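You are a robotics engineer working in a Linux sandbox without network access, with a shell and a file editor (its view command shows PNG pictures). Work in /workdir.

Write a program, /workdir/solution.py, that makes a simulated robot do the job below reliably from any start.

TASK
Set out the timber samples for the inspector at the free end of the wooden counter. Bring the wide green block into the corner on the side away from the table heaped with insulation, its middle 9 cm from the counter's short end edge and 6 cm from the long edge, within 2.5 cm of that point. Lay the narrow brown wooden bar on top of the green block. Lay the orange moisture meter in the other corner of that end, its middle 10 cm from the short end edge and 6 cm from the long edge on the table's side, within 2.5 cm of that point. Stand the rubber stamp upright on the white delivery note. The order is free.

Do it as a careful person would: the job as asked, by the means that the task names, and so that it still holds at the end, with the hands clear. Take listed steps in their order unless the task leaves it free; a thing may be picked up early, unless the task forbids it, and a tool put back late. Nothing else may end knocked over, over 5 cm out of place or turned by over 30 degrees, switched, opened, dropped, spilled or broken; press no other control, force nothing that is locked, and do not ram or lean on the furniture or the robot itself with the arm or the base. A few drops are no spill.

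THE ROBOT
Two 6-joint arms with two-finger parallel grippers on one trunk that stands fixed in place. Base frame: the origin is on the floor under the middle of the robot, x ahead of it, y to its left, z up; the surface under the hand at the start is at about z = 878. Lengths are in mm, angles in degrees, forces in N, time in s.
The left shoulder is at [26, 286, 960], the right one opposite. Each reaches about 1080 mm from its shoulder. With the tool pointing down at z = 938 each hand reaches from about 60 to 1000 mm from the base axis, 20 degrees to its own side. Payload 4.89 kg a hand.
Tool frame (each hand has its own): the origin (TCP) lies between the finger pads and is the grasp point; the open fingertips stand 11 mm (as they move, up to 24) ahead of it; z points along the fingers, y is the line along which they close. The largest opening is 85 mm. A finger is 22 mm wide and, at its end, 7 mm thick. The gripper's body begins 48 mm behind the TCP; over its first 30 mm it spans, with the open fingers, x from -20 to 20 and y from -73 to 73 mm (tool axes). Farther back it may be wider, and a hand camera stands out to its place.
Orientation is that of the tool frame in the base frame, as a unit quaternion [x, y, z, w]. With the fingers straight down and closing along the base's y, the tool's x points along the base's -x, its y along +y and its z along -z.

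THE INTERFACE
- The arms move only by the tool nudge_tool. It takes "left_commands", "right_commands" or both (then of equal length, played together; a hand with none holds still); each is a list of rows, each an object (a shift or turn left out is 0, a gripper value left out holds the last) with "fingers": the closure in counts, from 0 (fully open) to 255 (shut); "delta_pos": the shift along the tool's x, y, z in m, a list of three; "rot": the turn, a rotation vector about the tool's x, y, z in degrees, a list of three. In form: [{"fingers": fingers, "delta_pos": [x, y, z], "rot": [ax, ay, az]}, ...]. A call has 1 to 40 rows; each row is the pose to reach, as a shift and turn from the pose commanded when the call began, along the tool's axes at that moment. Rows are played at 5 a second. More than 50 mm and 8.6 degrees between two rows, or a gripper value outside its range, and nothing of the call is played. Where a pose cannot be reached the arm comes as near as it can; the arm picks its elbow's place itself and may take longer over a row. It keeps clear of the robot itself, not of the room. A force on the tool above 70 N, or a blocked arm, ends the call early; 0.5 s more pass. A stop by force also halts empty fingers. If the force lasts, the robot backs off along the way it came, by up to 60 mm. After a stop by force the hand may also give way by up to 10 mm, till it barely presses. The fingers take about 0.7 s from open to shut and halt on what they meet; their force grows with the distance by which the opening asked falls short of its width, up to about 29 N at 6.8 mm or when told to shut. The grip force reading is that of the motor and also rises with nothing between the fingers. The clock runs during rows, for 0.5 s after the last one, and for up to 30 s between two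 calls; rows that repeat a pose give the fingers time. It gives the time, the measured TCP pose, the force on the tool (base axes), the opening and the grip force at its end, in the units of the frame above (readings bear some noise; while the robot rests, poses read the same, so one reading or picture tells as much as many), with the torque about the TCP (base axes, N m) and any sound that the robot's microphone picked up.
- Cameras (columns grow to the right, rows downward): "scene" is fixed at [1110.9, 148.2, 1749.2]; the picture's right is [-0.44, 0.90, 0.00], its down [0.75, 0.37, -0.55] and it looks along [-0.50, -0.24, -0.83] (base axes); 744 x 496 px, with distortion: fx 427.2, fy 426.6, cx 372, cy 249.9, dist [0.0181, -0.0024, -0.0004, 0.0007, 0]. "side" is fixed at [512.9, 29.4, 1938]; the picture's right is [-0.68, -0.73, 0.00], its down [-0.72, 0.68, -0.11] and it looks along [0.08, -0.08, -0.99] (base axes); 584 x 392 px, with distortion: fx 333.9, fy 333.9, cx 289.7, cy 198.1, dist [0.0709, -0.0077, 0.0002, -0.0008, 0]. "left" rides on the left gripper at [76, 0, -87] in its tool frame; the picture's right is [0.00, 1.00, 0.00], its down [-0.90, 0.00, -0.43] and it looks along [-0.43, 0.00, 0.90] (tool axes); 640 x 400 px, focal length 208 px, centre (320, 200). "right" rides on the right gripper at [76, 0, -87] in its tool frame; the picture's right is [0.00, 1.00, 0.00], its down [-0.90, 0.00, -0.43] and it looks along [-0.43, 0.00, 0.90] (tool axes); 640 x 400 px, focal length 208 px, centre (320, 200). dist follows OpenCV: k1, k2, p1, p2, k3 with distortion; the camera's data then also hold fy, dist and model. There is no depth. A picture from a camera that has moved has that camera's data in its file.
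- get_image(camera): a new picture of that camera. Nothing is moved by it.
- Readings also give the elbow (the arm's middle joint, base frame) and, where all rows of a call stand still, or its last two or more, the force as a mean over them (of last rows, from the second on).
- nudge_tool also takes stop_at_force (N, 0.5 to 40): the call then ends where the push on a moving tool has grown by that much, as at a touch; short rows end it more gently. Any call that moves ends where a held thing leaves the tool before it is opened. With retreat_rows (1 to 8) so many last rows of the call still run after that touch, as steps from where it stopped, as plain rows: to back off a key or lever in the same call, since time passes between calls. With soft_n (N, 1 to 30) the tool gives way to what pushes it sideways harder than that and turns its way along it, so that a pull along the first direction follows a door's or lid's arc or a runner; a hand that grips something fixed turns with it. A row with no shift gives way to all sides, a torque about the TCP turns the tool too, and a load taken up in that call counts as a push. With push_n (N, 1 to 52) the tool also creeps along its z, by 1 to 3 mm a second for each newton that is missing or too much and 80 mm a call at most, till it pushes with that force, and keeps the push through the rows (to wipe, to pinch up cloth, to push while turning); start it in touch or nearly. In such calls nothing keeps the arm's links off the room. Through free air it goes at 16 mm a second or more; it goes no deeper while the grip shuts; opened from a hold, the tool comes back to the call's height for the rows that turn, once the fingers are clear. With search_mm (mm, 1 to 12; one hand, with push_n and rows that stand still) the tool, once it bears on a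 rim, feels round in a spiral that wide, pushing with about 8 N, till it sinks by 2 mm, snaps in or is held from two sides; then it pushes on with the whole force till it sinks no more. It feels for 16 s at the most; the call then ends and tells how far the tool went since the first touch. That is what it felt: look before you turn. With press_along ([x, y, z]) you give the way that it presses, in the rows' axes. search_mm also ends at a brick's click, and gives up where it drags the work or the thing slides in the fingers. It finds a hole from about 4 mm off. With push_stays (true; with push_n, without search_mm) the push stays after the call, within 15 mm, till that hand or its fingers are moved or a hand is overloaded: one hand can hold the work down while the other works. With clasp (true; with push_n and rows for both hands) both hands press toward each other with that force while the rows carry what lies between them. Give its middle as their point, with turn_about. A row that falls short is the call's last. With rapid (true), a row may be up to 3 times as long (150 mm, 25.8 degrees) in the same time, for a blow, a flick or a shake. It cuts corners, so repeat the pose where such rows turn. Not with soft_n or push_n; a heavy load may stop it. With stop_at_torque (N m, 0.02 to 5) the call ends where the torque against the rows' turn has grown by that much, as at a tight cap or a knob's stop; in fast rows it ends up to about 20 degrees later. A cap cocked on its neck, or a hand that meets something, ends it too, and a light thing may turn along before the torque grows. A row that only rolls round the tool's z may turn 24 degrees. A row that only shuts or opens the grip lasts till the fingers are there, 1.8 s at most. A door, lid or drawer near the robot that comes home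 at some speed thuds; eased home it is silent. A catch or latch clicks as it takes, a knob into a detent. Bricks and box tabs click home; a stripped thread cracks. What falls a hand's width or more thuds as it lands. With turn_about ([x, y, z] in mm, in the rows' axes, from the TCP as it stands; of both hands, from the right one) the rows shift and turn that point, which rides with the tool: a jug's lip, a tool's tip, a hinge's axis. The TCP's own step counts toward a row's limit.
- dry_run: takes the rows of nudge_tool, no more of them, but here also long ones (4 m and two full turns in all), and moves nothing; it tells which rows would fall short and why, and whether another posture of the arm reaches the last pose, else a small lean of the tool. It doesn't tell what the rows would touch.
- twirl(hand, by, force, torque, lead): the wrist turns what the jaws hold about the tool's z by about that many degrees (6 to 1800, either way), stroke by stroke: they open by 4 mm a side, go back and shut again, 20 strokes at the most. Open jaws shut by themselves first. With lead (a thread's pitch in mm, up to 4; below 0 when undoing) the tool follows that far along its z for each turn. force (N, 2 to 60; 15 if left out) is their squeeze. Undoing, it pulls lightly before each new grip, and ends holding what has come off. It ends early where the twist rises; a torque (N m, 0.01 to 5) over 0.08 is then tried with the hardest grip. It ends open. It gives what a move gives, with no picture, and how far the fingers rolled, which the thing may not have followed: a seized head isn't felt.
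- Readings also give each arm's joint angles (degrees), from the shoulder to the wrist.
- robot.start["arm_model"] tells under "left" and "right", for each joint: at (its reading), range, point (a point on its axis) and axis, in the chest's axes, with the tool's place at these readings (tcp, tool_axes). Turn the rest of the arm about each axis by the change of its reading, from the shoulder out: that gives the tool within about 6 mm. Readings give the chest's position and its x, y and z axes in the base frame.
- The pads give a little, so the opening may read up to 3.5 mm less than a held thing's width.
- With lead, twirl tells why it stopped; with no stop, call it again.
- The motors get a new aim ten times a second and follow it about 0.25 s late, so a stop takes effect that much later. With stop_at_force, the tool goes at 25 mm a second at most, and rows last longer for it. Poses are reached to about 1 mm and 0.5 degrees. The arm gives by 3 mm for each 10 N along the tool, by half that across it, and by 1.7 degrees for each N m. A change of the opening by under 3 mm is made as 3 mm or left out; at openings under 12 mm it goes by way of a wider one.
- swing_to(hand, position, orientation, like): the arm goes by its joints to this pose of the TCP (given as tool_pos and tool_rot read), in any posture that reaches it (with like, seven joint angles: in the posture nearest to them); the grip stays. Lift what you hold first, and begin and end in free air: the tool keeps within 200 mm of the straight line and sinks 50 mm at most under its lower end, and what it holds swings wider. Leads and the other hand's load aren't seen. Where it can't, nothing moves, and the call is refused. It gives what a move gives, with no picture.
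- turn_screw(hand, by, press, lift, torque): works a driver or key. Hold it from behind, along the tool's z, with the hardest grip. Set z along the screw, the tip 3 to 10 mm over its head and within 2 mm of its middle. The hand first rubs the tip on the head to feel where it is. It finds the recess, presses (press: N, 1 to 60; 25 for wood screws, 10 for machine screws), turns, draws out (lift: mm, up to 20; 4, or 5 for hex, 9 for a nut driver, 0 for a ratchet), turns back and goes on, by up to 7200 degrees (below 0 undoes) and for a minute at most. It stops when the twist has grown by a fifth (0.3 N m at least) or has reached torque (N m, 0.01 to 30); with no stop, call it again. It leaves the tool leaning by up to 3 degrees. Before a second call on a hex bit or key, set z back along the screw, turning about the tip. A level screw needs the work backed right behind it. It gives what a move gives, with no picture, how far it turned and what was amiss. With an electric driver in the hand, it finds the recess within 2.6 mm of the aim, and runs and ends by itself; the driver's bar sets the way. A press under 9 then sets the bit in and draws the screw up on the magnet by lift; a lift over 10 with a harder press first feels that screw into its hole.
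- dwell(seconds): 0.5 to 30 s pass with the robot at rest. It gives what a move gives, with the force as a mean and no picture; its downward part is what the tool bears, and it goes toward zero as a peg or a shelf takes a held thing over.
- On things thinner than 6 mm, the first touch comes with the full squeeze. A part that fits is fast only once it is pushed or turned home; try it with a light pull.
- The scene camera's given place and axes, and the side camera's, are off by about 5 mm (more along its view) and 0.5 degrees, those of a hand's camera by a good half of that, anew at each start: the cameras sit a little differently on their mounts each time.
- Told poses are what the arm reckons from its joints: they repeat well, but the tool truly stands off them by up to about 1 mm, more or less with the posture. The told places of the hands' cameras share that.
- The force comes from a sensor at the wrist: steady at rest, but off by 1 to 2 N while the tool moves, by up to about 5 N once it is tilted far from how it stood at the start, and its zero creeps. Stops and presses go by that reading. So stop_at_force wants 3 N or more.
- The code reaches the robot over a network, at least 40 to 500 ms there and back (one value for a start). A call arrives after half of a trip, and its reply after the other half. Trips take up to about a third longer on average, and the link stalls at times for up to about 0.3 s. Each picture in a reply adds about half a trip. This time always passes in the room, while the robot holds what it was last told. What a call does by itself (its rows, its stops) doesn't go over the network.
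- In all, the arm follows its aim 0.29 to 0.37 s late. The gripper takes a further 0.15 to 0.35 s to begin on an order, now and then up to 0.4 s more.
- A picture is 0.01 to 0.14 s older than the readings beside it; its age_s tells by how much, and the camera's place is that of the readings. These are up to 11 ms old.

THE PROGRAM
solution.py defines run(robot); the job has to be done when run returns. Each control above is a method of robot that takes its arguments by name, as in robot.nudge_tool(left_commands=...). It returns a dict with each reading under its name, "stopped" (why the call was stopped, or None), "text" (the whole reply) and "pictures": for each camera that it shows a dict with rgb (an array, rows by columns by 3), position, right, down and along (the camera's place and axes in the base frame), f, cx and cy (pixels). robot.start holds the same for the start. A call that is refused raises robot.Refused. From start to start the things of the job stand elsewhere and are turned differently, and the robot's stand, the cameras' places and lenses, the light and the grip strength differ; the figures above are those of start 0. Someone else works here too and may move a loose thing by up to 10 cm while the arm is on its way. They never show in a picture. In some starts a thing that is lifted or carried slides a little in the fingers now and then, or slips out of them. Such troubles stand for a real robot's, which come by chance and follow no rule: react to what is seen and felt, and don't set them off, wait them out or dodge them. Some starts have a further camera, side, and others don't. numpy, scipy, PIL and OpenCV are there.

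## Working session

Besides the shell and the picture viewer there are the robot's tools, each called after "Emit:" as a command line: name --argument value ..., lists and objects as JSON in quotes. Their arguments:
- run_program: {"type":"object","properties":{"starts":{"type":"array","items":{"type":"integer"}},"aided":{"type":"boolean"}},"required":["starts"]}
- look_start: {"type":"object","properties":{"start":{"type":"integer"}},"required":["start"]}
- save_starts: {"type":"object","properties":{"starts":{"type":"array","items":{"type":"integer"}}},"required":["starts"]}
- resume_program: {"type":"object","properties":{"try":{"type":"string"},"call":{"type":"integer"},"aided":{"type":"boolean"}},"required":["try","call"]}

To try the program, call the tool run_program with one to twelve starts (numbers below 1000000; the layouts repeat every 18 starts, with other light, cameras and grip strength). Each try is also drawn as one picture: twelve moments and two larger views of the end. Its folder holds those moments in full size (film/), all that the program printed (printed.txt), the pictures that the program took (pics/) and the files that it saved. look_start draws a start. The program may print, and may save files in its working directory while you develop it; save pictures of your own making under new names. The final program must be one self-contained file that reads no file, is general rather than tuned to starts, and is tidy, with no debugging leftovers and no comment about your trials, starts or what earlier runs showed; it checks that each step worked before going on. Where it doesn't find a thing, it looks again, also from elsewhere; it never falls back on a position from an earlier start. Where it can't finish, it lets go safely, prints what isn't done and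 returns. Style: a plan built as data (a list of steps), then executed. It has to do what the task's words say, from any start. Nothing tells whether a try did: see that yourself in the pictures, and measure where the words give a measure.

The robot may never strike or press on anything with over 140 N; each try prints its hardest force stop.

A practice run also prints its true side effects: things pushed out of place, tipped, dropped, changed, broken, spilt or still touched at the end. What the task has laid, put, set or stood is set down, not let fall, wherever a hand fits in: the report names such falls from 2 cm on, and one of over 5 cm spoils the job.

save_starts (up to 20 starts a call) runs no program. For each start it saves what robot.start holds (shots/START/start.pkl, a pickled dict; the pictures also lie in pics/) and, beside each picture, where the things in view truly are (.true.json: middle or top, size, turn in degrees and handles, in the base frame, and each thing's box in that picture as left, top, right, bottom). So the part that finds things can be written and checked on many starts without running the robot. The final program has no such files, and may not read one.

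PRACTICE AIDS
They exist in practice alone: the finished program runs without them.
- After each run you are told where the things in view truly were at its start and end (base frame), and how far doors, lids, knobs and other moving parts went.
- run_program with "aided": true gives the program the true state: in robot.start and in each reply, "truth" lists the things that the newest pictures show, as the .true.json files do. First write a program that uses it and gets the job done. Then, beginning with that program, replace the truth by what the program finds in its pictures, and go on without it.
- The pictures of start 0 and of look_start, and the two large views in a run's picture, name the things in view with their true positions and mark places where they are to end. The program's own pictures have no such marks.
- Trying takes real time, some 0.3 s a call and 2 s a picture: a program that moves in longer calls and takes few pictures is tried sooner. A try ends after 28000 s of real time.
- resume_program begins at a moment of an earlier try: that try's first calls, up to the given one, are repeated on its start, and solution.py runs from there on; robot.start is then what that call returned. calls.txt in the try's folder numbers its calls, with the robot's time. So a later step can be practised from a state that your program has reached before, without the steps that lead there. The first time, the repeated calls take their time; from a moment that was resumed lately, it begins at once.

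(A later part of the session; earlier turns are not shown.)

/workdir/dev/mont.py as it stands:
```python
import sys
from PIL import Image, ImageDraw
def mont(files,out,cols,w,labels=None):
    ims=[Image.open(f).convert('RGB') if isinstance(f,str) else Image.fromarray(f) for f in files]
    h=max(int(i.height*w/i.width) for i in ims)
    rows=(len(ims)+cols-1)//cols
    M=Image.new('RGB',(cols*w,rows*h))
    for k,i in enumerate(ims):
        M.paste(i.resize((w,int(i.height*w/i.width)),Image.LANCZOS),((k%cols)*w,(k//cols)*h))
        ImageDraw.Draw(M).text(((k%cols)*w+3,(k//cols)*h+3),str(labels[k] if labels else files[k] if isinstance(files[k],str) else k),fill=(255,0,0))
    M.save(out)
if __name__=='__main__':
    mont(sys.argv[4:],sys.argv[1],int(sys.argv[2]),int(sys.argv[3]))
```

View /workdir/dev/m1.png

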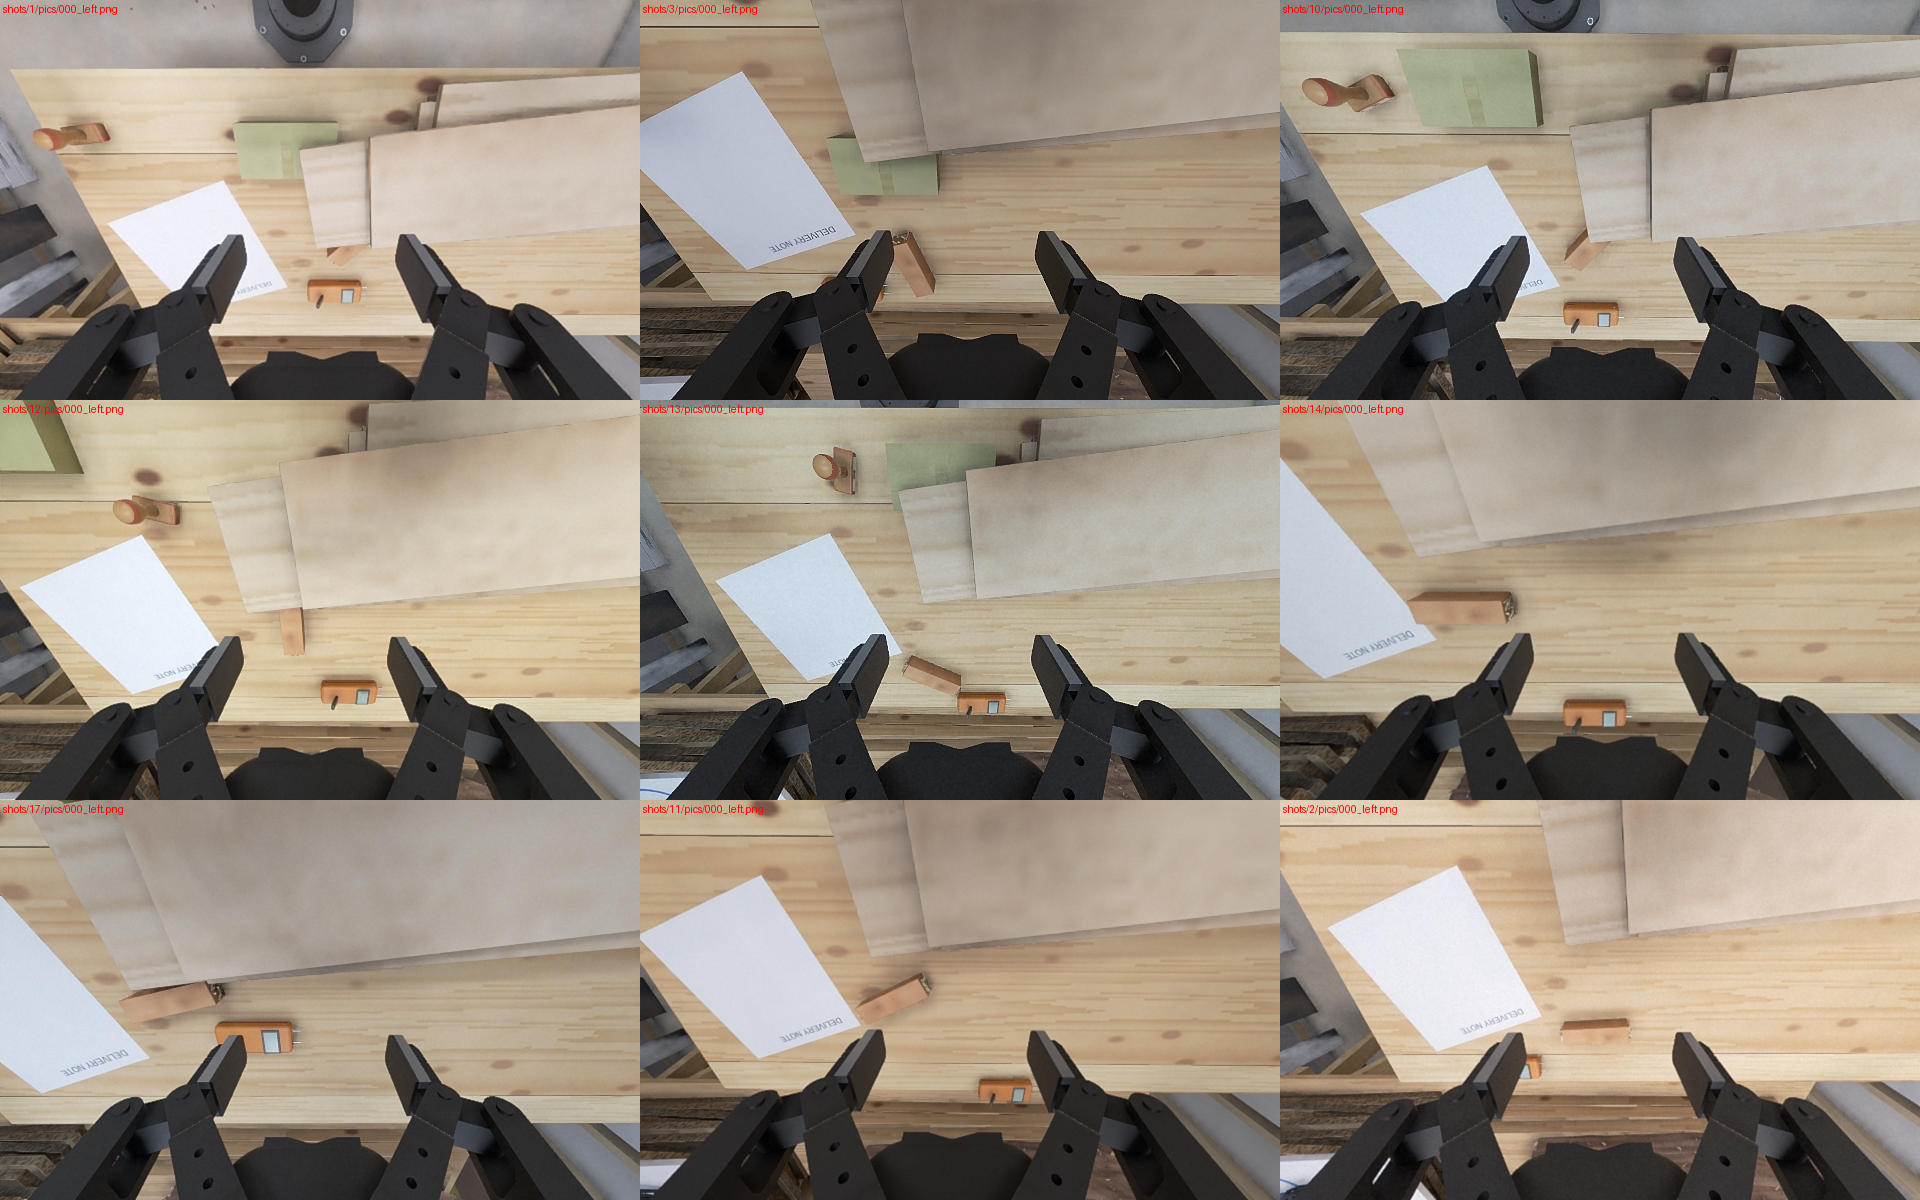

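View /workdir/dev/m2.png

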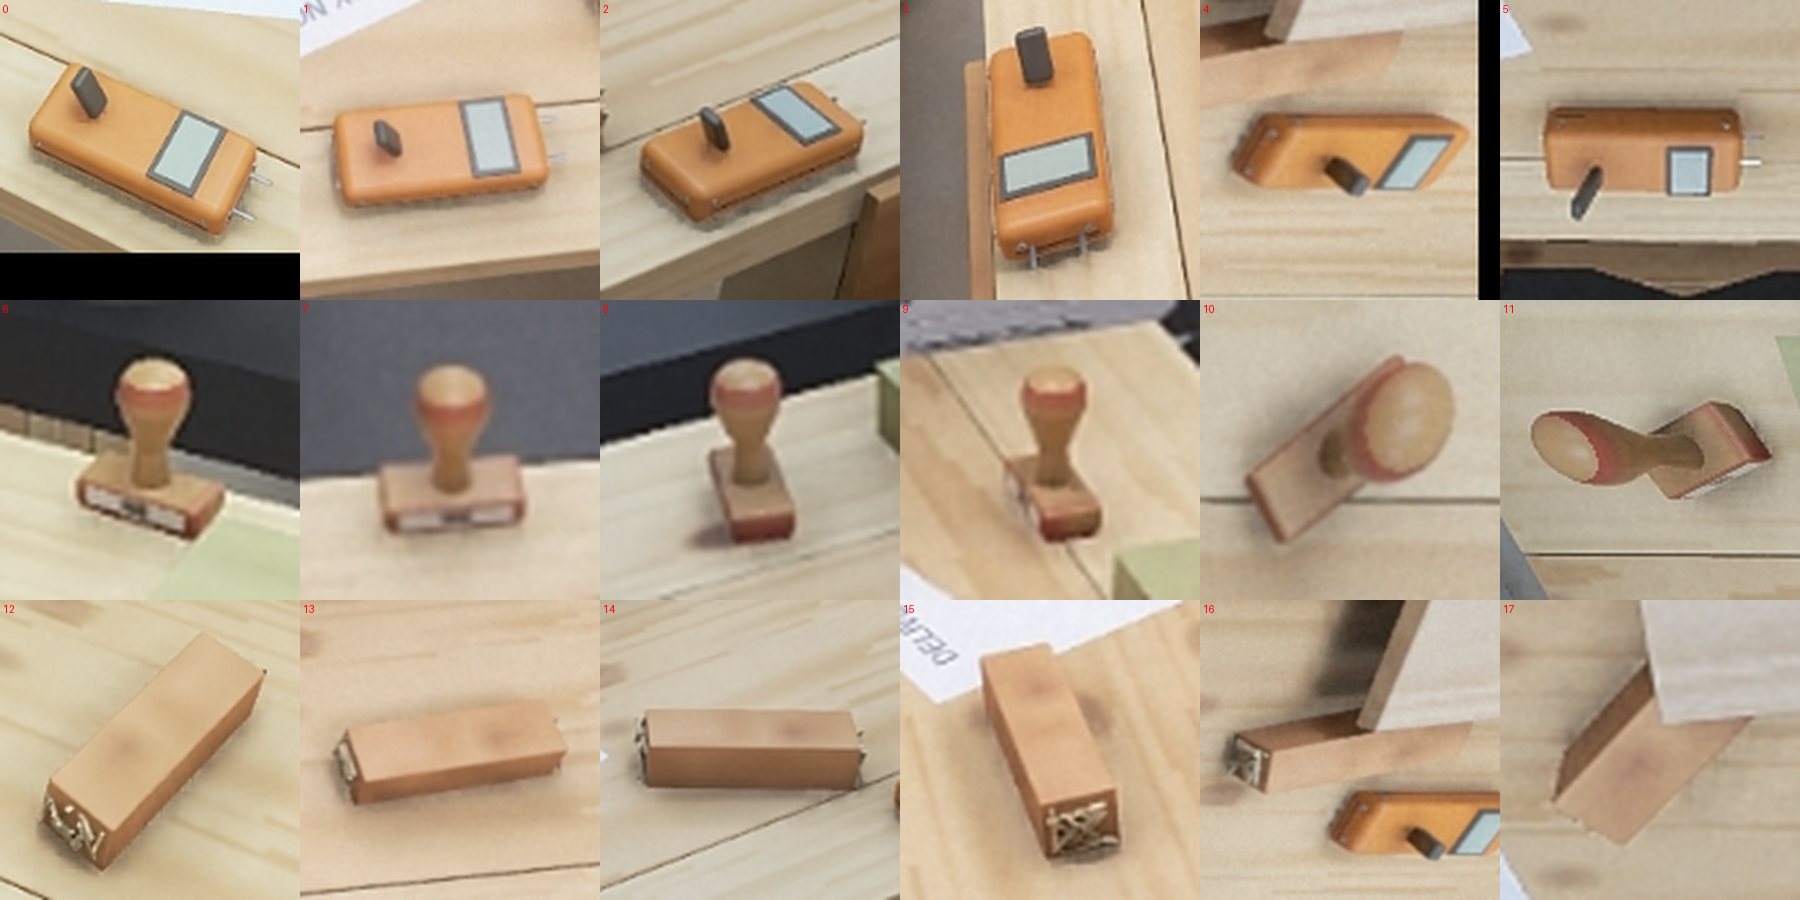

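```bash
cd /workdir; cat > dev/truth.py <<'E'
import json,glob,pickle,numpy as np
def truth(s):
    seen={}
    for f in glob.glob(f'/workdir/shots/{s}/pics/*.true.json'):
        for o in json.load(open(f))['things']: seen[o['name']]=o
    return seen
def start(s): return pickle.load(open(f'/workdir/shots/{s}/start.pkl','rb'))
def rect(c,size,yaw):
    a=np.radians(yaw);u=np.array([np.cos(a),np.sin(a)]);v=np.array([-u[1],u[0]])
    return np.array([np.array(c[:2])+i*u*size[0]/2+j*v*size[1]/2 for i,j in((1,1),(1,-1),(-1,-1),(-1,1))])
E
cat > dev/lay.py <<'E'
import sys; sys.path.insert(0,'dev')
from truth import *; import cv2
from mont import mont
ims=[]
for s in range(18):
    t=truth(s); c=t['counter frame']['centre']; o=np.array([c[0]-336.5,c[1]-953.5])
    im=np.full((400,450,3),255,np.uint8)
    P=lambda p:np.int32(np.c_[(p[:,1]+20)*.5,(p[:,0]+60)*.5])
    def dr(p,col): cv2.polylines(im,[P(p)],True,col,1,cv2.LINE_AA)
    dr(rect([336.5,953.5],[1907,673],-90),(0,0,0))
    dr(rect([149.5,885.5],[870,190],-83),(150,150,150));dr(rect([139.5,930.5],[760,190],-83),(100,100,200));dr(rect([159.5,925.5],[710,190],-85),(100,200,200));dr(rect([89.5,1250.5],[1200,190],-87),(200,100,200))
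    dr(np.array(t['delivery note']['corners'])[:,:2]-o,(0,0,255))
    for n,col in(('treated block',(0,160,0)),('rough cleat',(130,60,0)),('moisture meter',(255,120,0)),('rubber stamp',(255,0,0))):
        dr(rect(np.array(t[n]['centre'][:2])-o,t[n]['size'],t[n]['yaw']),col)
    dr(rect([60,90],[160,89],90),(180,255,180)); dr(rect([613,100],[143,56],90),(255,220,180))
    cv2.putText(im,f'{s} o={o}',(150,20),0,.5,(0,0,0))
    ims.append(im)
mont(ims,'dev/m1.png',6,330)
E
python3 dev/lay.py
cat > solution.py <<'E'
import numpy as np
from scipy.spatial.transform import Rotation as Rot
def down(yaw): return Rot.from_euler('z',yaw,degrees=True)*Rot.from_quat([0,1,0,0])
class H:
    def __init__(s,robot): s.r=robot; s.last=robot.start
    def pose(s,h): return np.array(s.last[h+'_tool_pos']),Rot.from_quat(s.last[h+'_tool_rot'])
    def go(s,h,p,R=None,step=40,fingers=None,**kw):
        p0,R0=s.pose(h); R=R0 if R is None else R
        d=R0.inv().apply(np.array(p)-p0); rv=(R0.inv()*R).as_rotvec(degrees=True)
        n=int(max(1,np.ceil(np.linalg.norm(d)/step),np.ceil(np.linalg.norm(rv)/8)))
        return s.rel(h,d,rv,n,fingers,**kw)
    def rel(s,h,d,rv,n,fingers=None,**kw):
        rows=[{'delta_pos':list(map(float,np.array(d)*k/n/1000)),'rot':list(map(float,np.array(rv)*k/n))} for k in range(1,n+1)]
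        if fingers is not None:
            for r in rows: r['fingers']=fingers
        s.last=s.r.nudge_tool(**{h+'_commands':rows},**kw)
        L=s.last
        print('t',L['time_s'],h,L[h+'_tool_pos'],'F',L[h+'_contact_force'],'M',L[h+'_moment'],'gap',L[h+'_finger_gap'],'stop',L['stopped'],list(L.get('pictures',{})))
        return L
    def truth(s,cam='scene'):
        r=s.r.get_image(camera=cam); t=r['truth']
        t=t['things'] if isinstance(t,dict) else t
        return {o['name']:o for o in t}
def show(t):
    for k in('treated block','delivery note'):
        if k in t: print('   ',k,t[k]['centre'],t[k].get('yaw'),t[k].get('tilt'))
def run(robot):
    h=H(robot); t=h.truth(); show(t)
    b=np.array(t['treated block']['centre'])
    h.go('left',[500,450,1150]); print(h.last['text']); print(h.last.keys())
    h.go('right',[b[0],b[1],1100],down(0))
    h.go('right',[b[0],b[1],945],down(0)); h.truth('right'); h.truth('left')
    h.go('right',[b[0],b[1],915],step=5,stop_at_force=5); print(h.last['text'])
    show(h.truth())
    h.rel('right',[0,0,0],[0,0,0],5,push_n=10);print(h.last['text'])
    h.rel('right',[0,-60,0],[0,0,0],6,push_n=10); show(h.truth())
    h.rel('right',[-40,0,0],[0,0,0],4,push_n=10); show(h.truth())
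    h.rel('right',[0,0,0],[0,0,20],4,push_n=10); show(h.truth())
    h.rel('right',[0,0,0],[0,0,-20],4); show(h.truth())
    h.rel('right',[0,60,0],[0,0,0],6); show(h.truth())
    h.rel('right',[0,0,-20],[0,0,0],2); show(h.truth())
    h.rel('right',[0,0,0],[0,0,0],5,fingers=255)
    b=np.array(h.truth()['treated block']['centre'])
    h.go('right',[b[0],b[1]-50,950],down(0))
    h.go('right',[b[0],b[1]-50,915],step=5,stop_at_force=8)
    h.rel('right',[0,-60,0],[0,0,0],6,push_n=10); show(h.truth())
    h.rel('right',[-40,0,0],[0,0,0],4,push_n=10); show(h.truth())
    h.rel('right',[0,0,-100],[0,0,0],3); show(h.truth())
    print(robot.dry_run(right_commands=[{'delta_pos':[-0.7,0,0]}]))
E
```

```text
(no output)
```

View /workdir/dev/m1.png

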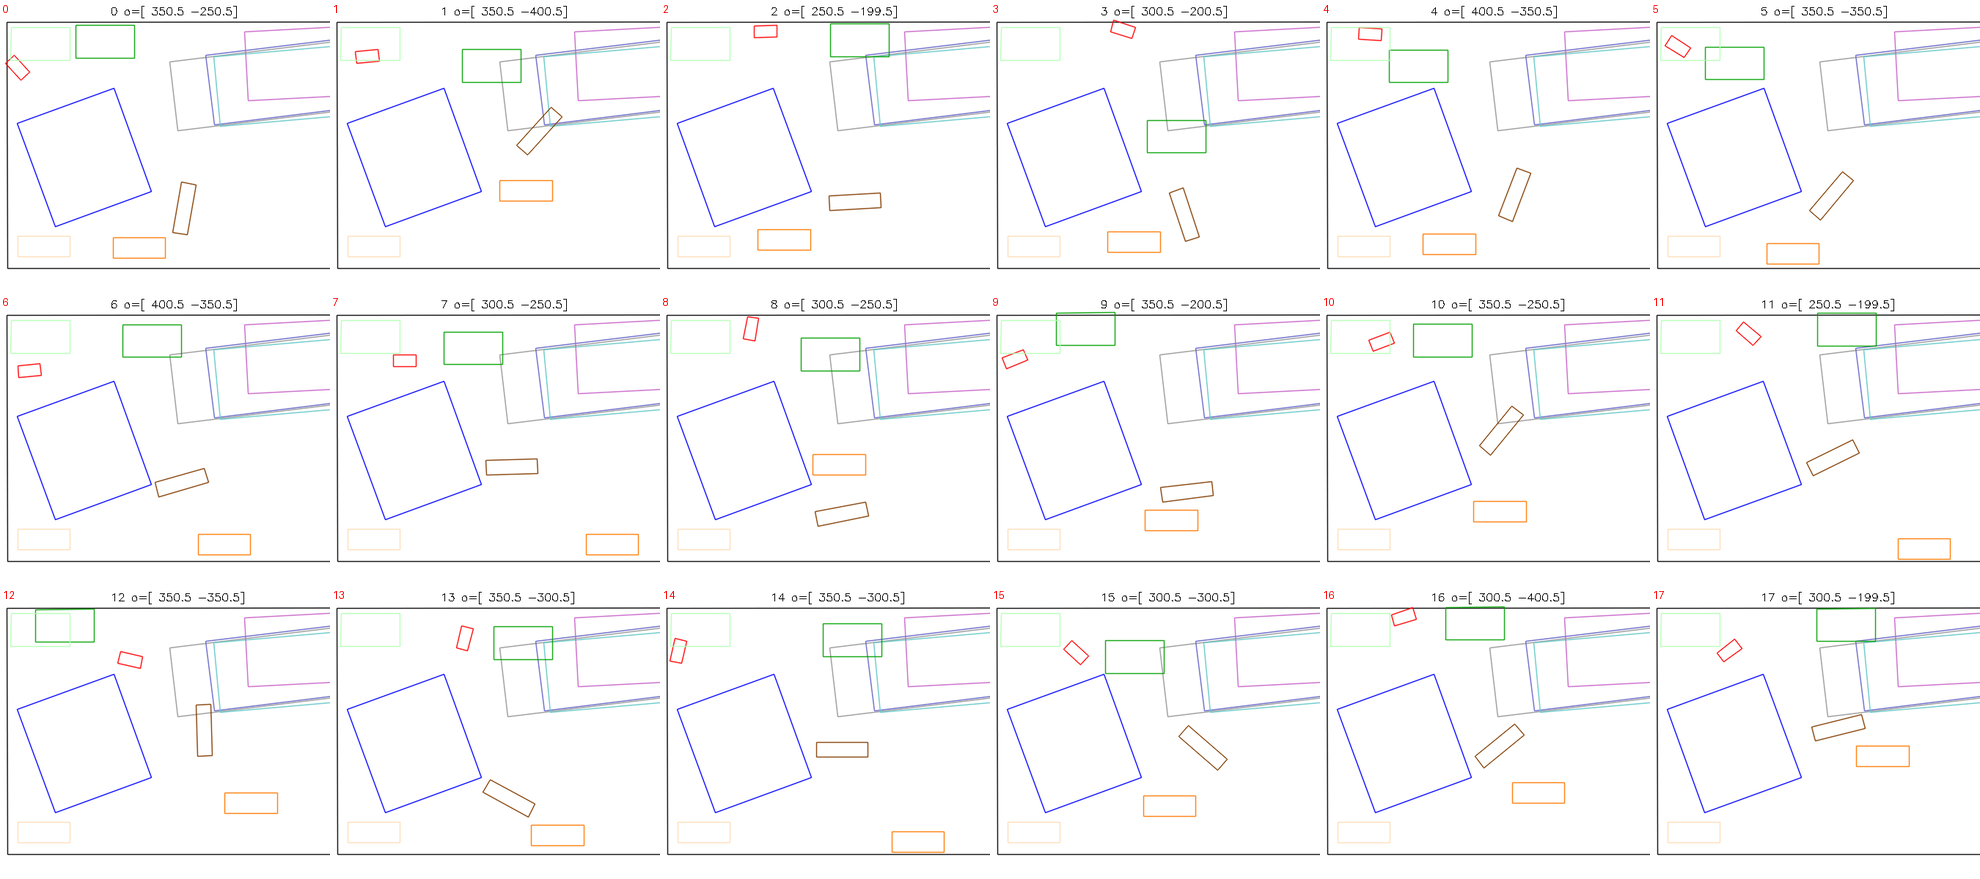

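Emit:
run_program --starts '[0]' --aided true

```text
start 0: the program ran to its end; ended at 32 s after 32 calls; force stops 1, the hardest at 70 N; side effects: none; picture: runs/002_start0/film.png
truly, at the start (base frame, mm): moisture meter middle [968.0, 109.0, 892.0], turned 0.0 degrees; counter frame middle [687.0, 703.0, 439.0], turned -90.0 degrees; rubber stamp middle [475.0, -222.0, 917.0], turned 43.0 degrees; delivery note middle [720.0, -40.0, 878.0], its own corners [[531.0, 40.0, 878.0], [627.0, -223.0, 878.0], [909.0, -120.0, 878.0], [813.0, 143.0, 878.0]], 100% lying open; treated block middle [404.0, 17.0, 897.0], turned -90.0 degrees; rough cleat middle [860.0, 232.0, 897.0], turned -10.0 degrees
truly, at the end (base frame, mm): moisture meter middle [968.0, 109.0, 892.0], turned 0.0 degrees; counter frame middle [687.0, 703.0, 439.0], turned -90.0 degrees; rubber stamp middle [475.0, -222.0, 917.0], turned 43.0 degrees; delivery note middle [720.0, -40.0, 878.0], its own corners [[531.0, 40.0, 878.0], [627.0, -223.0, 878.0], [909.0, -120.0, 878.0], [813.0, 143.0, 878.0]], 100% lying open; treated block middle [436.0, -49.0, 897.0], turned -90.0 degrees; rough cleat middle [860.0, 232.0, 897.0], turned -10.0 degrees; flooring plank middle [500.0, 635.0, 927.0], turned -83.0 degrees; flooring plank middle [490.0, 680.0, 955.0], turned -83.0 degrees; flooring plank middle [510.0, 675.0, 941.0], turned -85.0 degrees
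  delivery note [720.0, -40.0, 878.0] None None
t 30.0 right [446.5, -106.8, 939.9] F [0.0, -0.2, 2.7] M [-0.04, 0.03, -0.02] gap 0.0 stop stopped in row 4 (right hand): the force on the tool passed its limit at 70 N (the readings are from after the stop); the commanded pose is now the measured one []
    treated block [436.0, -49.0, 897.0] -90.0 0
    delivery note [720.0, -40.0, 878.0] None None
t 31.5 right [446.5, -106.1, 1040.3] F [0.4, 0.4, 0.3] M [-0.09, 0.08, 0.0] gap 0.0 stop None []
    treated block [436.0, -49.0, 897.0] -90.0 0
    delivery note [720.0, -40.0, 878.0] None None
{'stopped': None, 'text': 'right hand would fall short: row 1 (row 1: joint 3 at its end (1 is at the shoulder); short by 282.0 mm and 0.0 degrees; no clear posture reaches the last pose from here)', 'right hand would fall short': 'row 1 (row 1: joint 3 at its end (1 is at the shoulder); short by 282.0 mm and 0.0 degrees; no clear posture reaches the last pose from here)', 'truth': [{'name': 'moisture meter', 'centre': [968.0, 109.0, 892.0], 'size': [56.0, 143.0, 28.0], 'yaw': 0.0, 'tilt': 0, 'foot_top_z': [878.0, 906.0]}, {'name': 'counter frame', 'centre': [687.0, 703.0, 439.0], 'size': [1907.0, 673.0, 878.0], 'yaw': -90.0, 'tilt': 0, 'foot_top_z': [0.0, 878.0]}, {'name': 'rubber stamp', 'centre': [475.0, -222.0, 917.0], 'size': [62.0, 32.0, 78.0], 'yaw': 43.0, 'tilt': 0, 'foot_top_z': [878.0, 956.0], 'handles': [[475.0, -222.0, 939.0]]}, {'name': 'delivery note', 'centre': [720.0, -40.0, 878.0], 'corners': [[909.0, -120.0, 878.0], [813.0, 143.0, 878.0], [531.0, 40.0, 878.0], [627.0, -223.0, 878.0]], 'top_z': 879.0, 'own_corners': [[531.0, 40.0, 878.0], [627.0, -223.0, 878.0], [909.0, -120.0, 878.0], [813.0, 143.0, 878.0]], 'lies_open': 1.0}, {'name': 'treated block', 'centre': [436.0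, -49.0, 897.0], 'size': [160.0, 89.0, 38.0], 'yaw': -90.0, 'tilt': 0, 'foot_top_z': [878.0, 916.0]}, {'name': 'rough cleat', 'centre': [860.0, 232.0, 897.0], 'size': [140.0, 40.0, 38.0], 'yaw': -10.0, 'tilt': 0, 'foot_top_z': [878.0, 916.0]}, {'name': 'flooring plank', 'centre': [500.0, 635.0, 927.0], 'size': [870.0, 190.0, 14.0], 'yaw': -83.0, 'tilt': 0, 'foot_top_z': [920.0, 934.0]}, {'name': 'flooring plank', 'centre': [490.0, 680.0, 955.0], 'size': [760.0, 190.0, 14.0], 'yaw': -83.0, 'tilt': 0, 'foot_top_z': [948.0, 962.0]}, {'name': 'flooring plank', 'centre': [510.0, 675.0, 941.0], 'size': [710.0, 190.0, 14.0], 'yaw': -85.0, 'tilt': 0, 'foot_top_z': [934.0, 948.0]}], 'pictures': {}}
```

```bash
cd /workdir; ls -R runs/002_start0 | head -60; grep -v "delivery note" runs/002_start0/printed.txt | cut -c1-260 | head -120; cat runs/002_start0/calls.txt | cut -c1-150 | head -20
```

```text
runs/002_start0:
calls.txt
film
film.png
pics
printed.txt
solution.py

runs/002_start0/film:
00_0s.png
01_0s.png
02_9s.png
03_12s.png
04_14s.png
05_16s.png
06_20s.png
07_21s.png
08_24s.png
09_29s.png
10_32s.png
11_32s.png

runs/002_start0/pics:
000_left.json
000_left.png
000_right.json
000_right.png
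000_scene.json
000_scene.png
000_side.json
000_side.png
001_scene.json
001_scene.png
006_right.json
006_right.png
007_left.json
007_left.png
009_scene.json
009_scene.png
012_scene.json
012_scene.png
014_scene.json
014_scene.png
016_scene.json
016_scene.png
018_scene.json
018_scene.png
020_scene.json
020_scene.png
022_scene.json
022_scene.png
024_scene.json
024_scene.png
028_scene.json
028_scene.png
030_scene.json
030_scene.png
032_scene.json
032_scene.png
    treated block [404.0, 17.0, 897.0] -90.0 0
t 2.5 left [500.0, 450.9, 1150.5] F [-0.3, 0.0, -0.2] M [0.04, -0.07, 0.0] gap 85.2 stop None []
time_s: 2.5
left_tool_pos: [500.0, 450.9, 1150.5]
left_tool_rot: [0.0, 1.0, -0.002, 0.001]
left_contact_force: [-0.3, 0.0, -0.2]
left_moment: [0.04, -0.07, 0.0]
left_finger_gap: 85.2
left_grasp_force: 0.1
left_joint angles: [-21.8, -9.7, 0.0, 97.7, 88.0, 89.8, -21.8]
left_elbow: [-4.1, 386.7, 1379.0]
right_tool_pos: [523.7, -199.2, 1153.0]
right_tool_rot: [0.0, 1.0, 0.0, 0.0]
right_contact_force: [-0.3, 0.1, 0.3]
right_moment: [-0.02, -0.04, 0.01]
right_finger_gap: 85.2
right_grasp_force: 0.0
right_joint angles: [10.3, 0.5, 0.0, 88.0, 88.6, 90.0, 10.3]
right_elbow: [62.0, -412.0, 1385.1]
left joints allow a turn about the tool's z of: [150.0, -190.0]
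chest position: [-0.0, 0.2, 960.0]
chest axes: [[1.0, 0.0001, 0.0], [-0.0001, 1.0, -0.0001], [0.0, 0.0001, 1.0]]
dict_keys(['stopped', 'text', 'time_s', 'left_tool_pos', 'left_tool_rot', 'left_contact_force', 'left_moment', 'left_finger_gap', 'left_grasp_force', 'left_joint angles', 'left_elbow', 'right_tool_pos', 'right_tool_rot', 'right_contact_force', 'right_moment', 
t 4.7 right [403.7, 17.1, 1099.8] F [0.3, 0.3, -0.2] M [-0.05, 0.06, 0.03] gap 85.2 stop None []
t 6.3 right [404.0, 17.0, 945.2] F [0.3, 0.6, 0.0] M [-0.08, 0.04, 0.02] gap 85.2 stop None []
t 8.5 right [404.5, 17.3, 926.9] F [0.4, 0.2, 1.5] M [-0.05, 0.05, 0.01] gap 85.2 stop stopped in row 7 (right hand): the force on the tool changed by as much as was asked; the commanded pose now lies on the row's line, as far along as the tool got []
time_s: 8.5
left_tool_pos: [500.2, 450.5, 1150.3]
left_tool_rot: [0.0, 1.0, 0.0, 0.0]
left_contact_force: [-0.2, -0.2, -0.3]
left_moment: [0.04, -0.07, 0.01]
left_finger_gap: 85.2
left_grasp_force: 0.1
left_joint angles: [-21.6, -9.7, 0.0, 97.7, 88.0, 90.0, -21.7]
left_elbow: [-4.1, 386.7, 1379.0]
right_tool_pos: [404.5, 17.3, 926.9]
right_tool_rot: [0.0, 1.0, 0.0, 0.0]
right_contact_force: [0.4, 0.2, 1.5]
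right_moment: [-0.05, 0.05, 0.01]
right_finger_gap: 85.2
right_grasp_force: 0.4
right_joint angles: [37.9, 14.3, 0.0, 106.9, 121.2, 90.0, 37.9]
right_elbow: [139.1, -349.9, 1371.9]
right joints allow a turn about the tool's z of: [130.0, -210.0]
chest position: [-0.0, 0.1, 960.0]
chest axes: [[1.0, 0.0, 0.0], [0.0, 1.0, 0.0], [0.0, 0.0, 1.0]]
stopped in row 7 (right hand): the force on the tool changed by as much as was asked; the commanded pose now lies on the row's line, as far along as the tool got
    treated block [404.0, 17.0, 897.0] -90.0 0
t 10.4 right [404.4, 17.4, 926.8] F [-1.5, -1.5, 10.2] M [-0.09, 0.07, 0.03] gap 85.7 stop None []
time_s: 10.4
left_tool_pos: [500.0, 450.4, 1150.4]
left_tool_rot: [0.0, 1.0, 0.0, 0.0]
left_contact_force: [-0.3, 0.0, -0.3]
left_mean force: [-0.33, -0.08, -0.28]
left_moment: [-0.01, -0.07, 0.0]
left_finger_gap: 85.2
left_grasp_force: 0.0
left_joint angles: [-21.6, -9.7, 0.0, 97.7, 88.0, 90.0, -21.7]
left_elbow: [-4.1, 386.7, 1379.0]
right_tool_pos: [404.4, 17.4, 926.8]
right_tool_rot: [0.0, 1.0, 0.0, 0.001]
right_contact_force: [-1.5, -1.5, 10.2]
right_mean force: [-1.12, -1.3, 9.09]
right_moment: [-0.09, 0.07, 0.03]
right_finger_gap: 85.7
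right_grasp_force: 0.4
right_joint angles: [37.9, 14.3, 0.0, 106.9, 121.3, 90.0, 37.9]
right_elbow: [139.1, -349.9, 1371.9]
right joints allow a turn about the tool's z of: [130.0, -210.0]
chest position: [-0.1, 0.1, 960.0]
chest axes: [[1.0, 0.0, 0.0002], [0.0, 1.0, 0.0001], [-0.0002, -0.0001, 1.0]]
t 12.4 right [405.1, -40.6, 926.3] F [0.3, 5.4, 8.6] M [0.24, 0.13, -0.02] gap 86.4 stop None []
    treated block [405.0, -38.0, 897.0] -90.0 0
t 14.1 right [443.5, -42.5, 925.9] F [-6.0, -0.2, 11.2] M [-0.14, 0.19, -0.02] gap 86.4 stop None []
    treated block [436.0, -41.0, 897.0] -90.0 0
t 15.9 right [444.9, -43.0, 925.0] F [0.4, -0.8, 8.7] M [-0.14, 0.05, 0.24] gap 87.6 stop None []
    treated block [436.0, -41.0, 897.0] -90.0 0
t 17.6 right [445.3, -43.1, 926.0] F [-0.5, 0.7, 4.4] M [-0.09, 0.01, 0.07] gap 86.4 stop stopped in row 4 (right hand): the held thing left the tool; the commanded pose is now the measured one []
    treated block [436.0, -41.0, 897.0] -90.0 0
t 19.7 right [450.5, 15.4, 926.6] F [-0.3, -3.6, 6.5] M [-0.17, 0.17, 0.01] gap 85.7 stop None []
    treated block [437.0, 4.0, 897.0] -90.0 0
t 21.1 right [450.8, 17.2, 944.8] F [0.3, 0.4, 0.1] M [-0.07, 0.06, 0.0] gap 85.2 stop None []
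    treated block [436.0, 4.0, 897.0] -90.0 0
t 23.8 right [450.8, 17.2, 944.9] F [0.1, 0.3, 0.0] M [-0.06, 0.02, 0.0] gap 0.0 stop None []
t 25.1 right [435.8, -46.9, 949.6] F [-0.1, 0.3, 0.3] M [-0.06, 0.0, 0.01] gap 0.0 stop None []
t 26.7 right [436.2, -46.3, 940.0] F [0.8, 0.8, 1.3] M [-0.08, 0.04, 0.0] gap 0.0 stop stopped in row 5 (right hand): the force on the tool changed by as much as was asked; the commanded pose now lies on the row's line, as far along as the tool got []
t 28.7 right [436.3, -103.6, 940.0] F [-0.2, 6.0, 10.0] M [0.04, 0.15, -0.05] gap 0.0 stop None []
    treated block [436.0, -49.0, 897.0] -90.0 0
t 30.0 right [446.5, -106.8, 939.9] F [0.0, -0.2, 2.7] M [-0.04, 0.03, -0.02] gap 0.0 stop stopped in row 4 (right hand): the force on the tool passed its limit at 70 N (the readings are from after the stop); the commanded pose is now the measured one []
    treated block [436.0, -49.0, 897.0] -90.0 0
t 31.5 right [446.5, -106.1, 1040.3] F [0.4, 0.4, 0.3] M [-0.09, 0.08, 0.0] gap 0.0 stop None []
    treated block [436.0, -49.0, 897.0] -90.0 0
1 0.1 s get_image
2 2.5 s nudge_tool
3 4.7 s nudge_tool
4 6.3 s nudge_tool
5 6.4 s get_image
6 6.5 s get_image
7 8.5 s nudge_tool
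8 8.6 s get_image
9 10.4 s nudge_tool
10 12.4 s nudge_tool
11 12.5 s get_image
12 14.1 s nudge_tool
13 14.2 s get_image
14 15.9 s nudge_tool
15 16.0 s get_image
16 17.6 s nudge_tool
17 17.7 s get_image
18 19.7 s nudge_tool
19 19.8 s get_image
20 21.1 s nudge_tool
```

View /workdir/runs/002_start0/film.png

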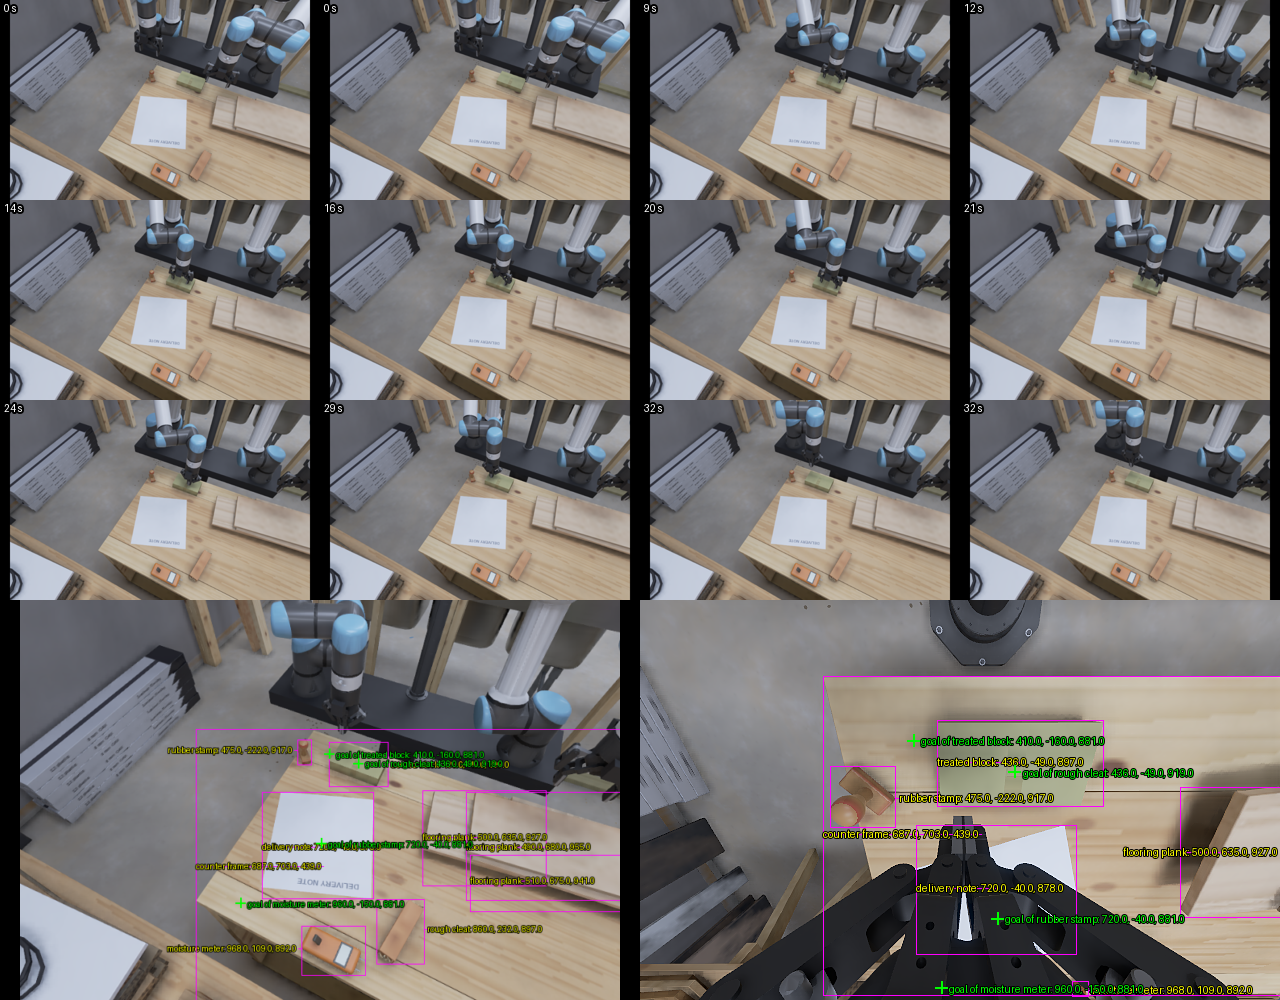

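```bash
cd /workdir
python3 - <<'E'
s=open('solution.py').read()
s=s[:s.index('def show')]
open('dev/exp_base.py','w').write(s)
s+='''
def show(t):
    print('   ',[(k,t[k]['centre'],t[k].get('yaw'),t[k].get('tilt'),t[k].get('now')) for k in('treated block','delivery note','moisture meter','moisture meter power switch') if k in t])
    return t
def tilt(az,t): return Rot.from_rotvec(np.radians(t)*np.array([np.sin(np.radians(az)),-np.cos(np.radians(az)),0]))
def drag(h,hand,d,turn=0,N=10,guard=15):
    p,R=h.pose(hand)
    n=int(max(1,np.linalg.norm(d)/10,abs(turn)/4))
    h.rel(hand,R.inv().apply([d[0],d[1],0]),R.inv().apply([0,0,turn]),n,push_n=N,press_along=list(R.inv().apply([0,0,-1.])),stop_at_force=guard)
    return show(h.truth())
def run(robot):
    h=H(robot); t=show(h.truth())
    b=np.array(t['treated block']['centre']); m=np.array(t['moisture meter']['centre'])
    if b[0]>600:
        h.go('left',[500,600,1200])
        h.go('right',[b[0]+20,b[1]-20,1100],down(0))
        h.go('right',[b[0]+20,b[1]-20,945],down(0)); h.truth('right')
        h.go('right',[b[0]+20,b[1]-20,915],step=5,stop_at_force=5)
        h.rel('right',[0,0,0],[0,0,0],4,push_n=10)
        drag(h,'right',[0,-50]); drag(h,'right',[0,-30]);drag(h,'right',[0,-30]); drag(h,'right',[0,20]);drag(h,'right',[0,0],20)
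        drag(h,'right',[-60,-22]);drag(h,'right',[-60,-22]);drag(h,'right',[-60,-22]);drag(h,'right',[-50,0]);drag(h,'right',[0,0],-20)
        h.rel('right',[0,0,-200],[0,0,0],5)
        h.go('right',[560,-50,1100],down(0))
        for R in (tilt(-90,70)*down(-90),):
            h.go('left',[480,170,1130],R); h.truth('left')
        h.rel('right',[0,0,0],[0,0,-90],12);h.truth('left')
        h.rel('right',[0,0,0],[0,0,0],4,fingers=128);h.truth('left')
        h.rel('right',[0,0,0],[0,0,0],4,fingers=255);h.truth('left')
        for f in (200,150,100,50,25,0): h.rel('right',[0,0,0],[0,0,0],4,fingers=f)
    else:
        h.go('left',[500,600,1200])
        R=tilt(23,38)*down(23+90)
        z=R.apply([0,0,1]); tip=m+[0,-3,0]; tip[2]=906
        h.go('right',[700,-200,1100],R,fingers=255)
        h.go('right',tip-24*z+[0,0,50],R); h.truth('right'); print(h.last['right_joint angles'])
        h.go('right',tip-24*z+[0,0,-5],R,step=5,stop_at_force=4)
        show(h.truth())
        for k in range(6): drag(h,'right',[-25,0],N=6,guard=12)
        for k in range(6): drag(h,'right',[25,0],N=6,guard=12)
        p,_=h.pose('right'); h.go('right',p+[-50,0,100])
'''
open('solution.py','w').write(s)
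E
```

```text
(no output)
```

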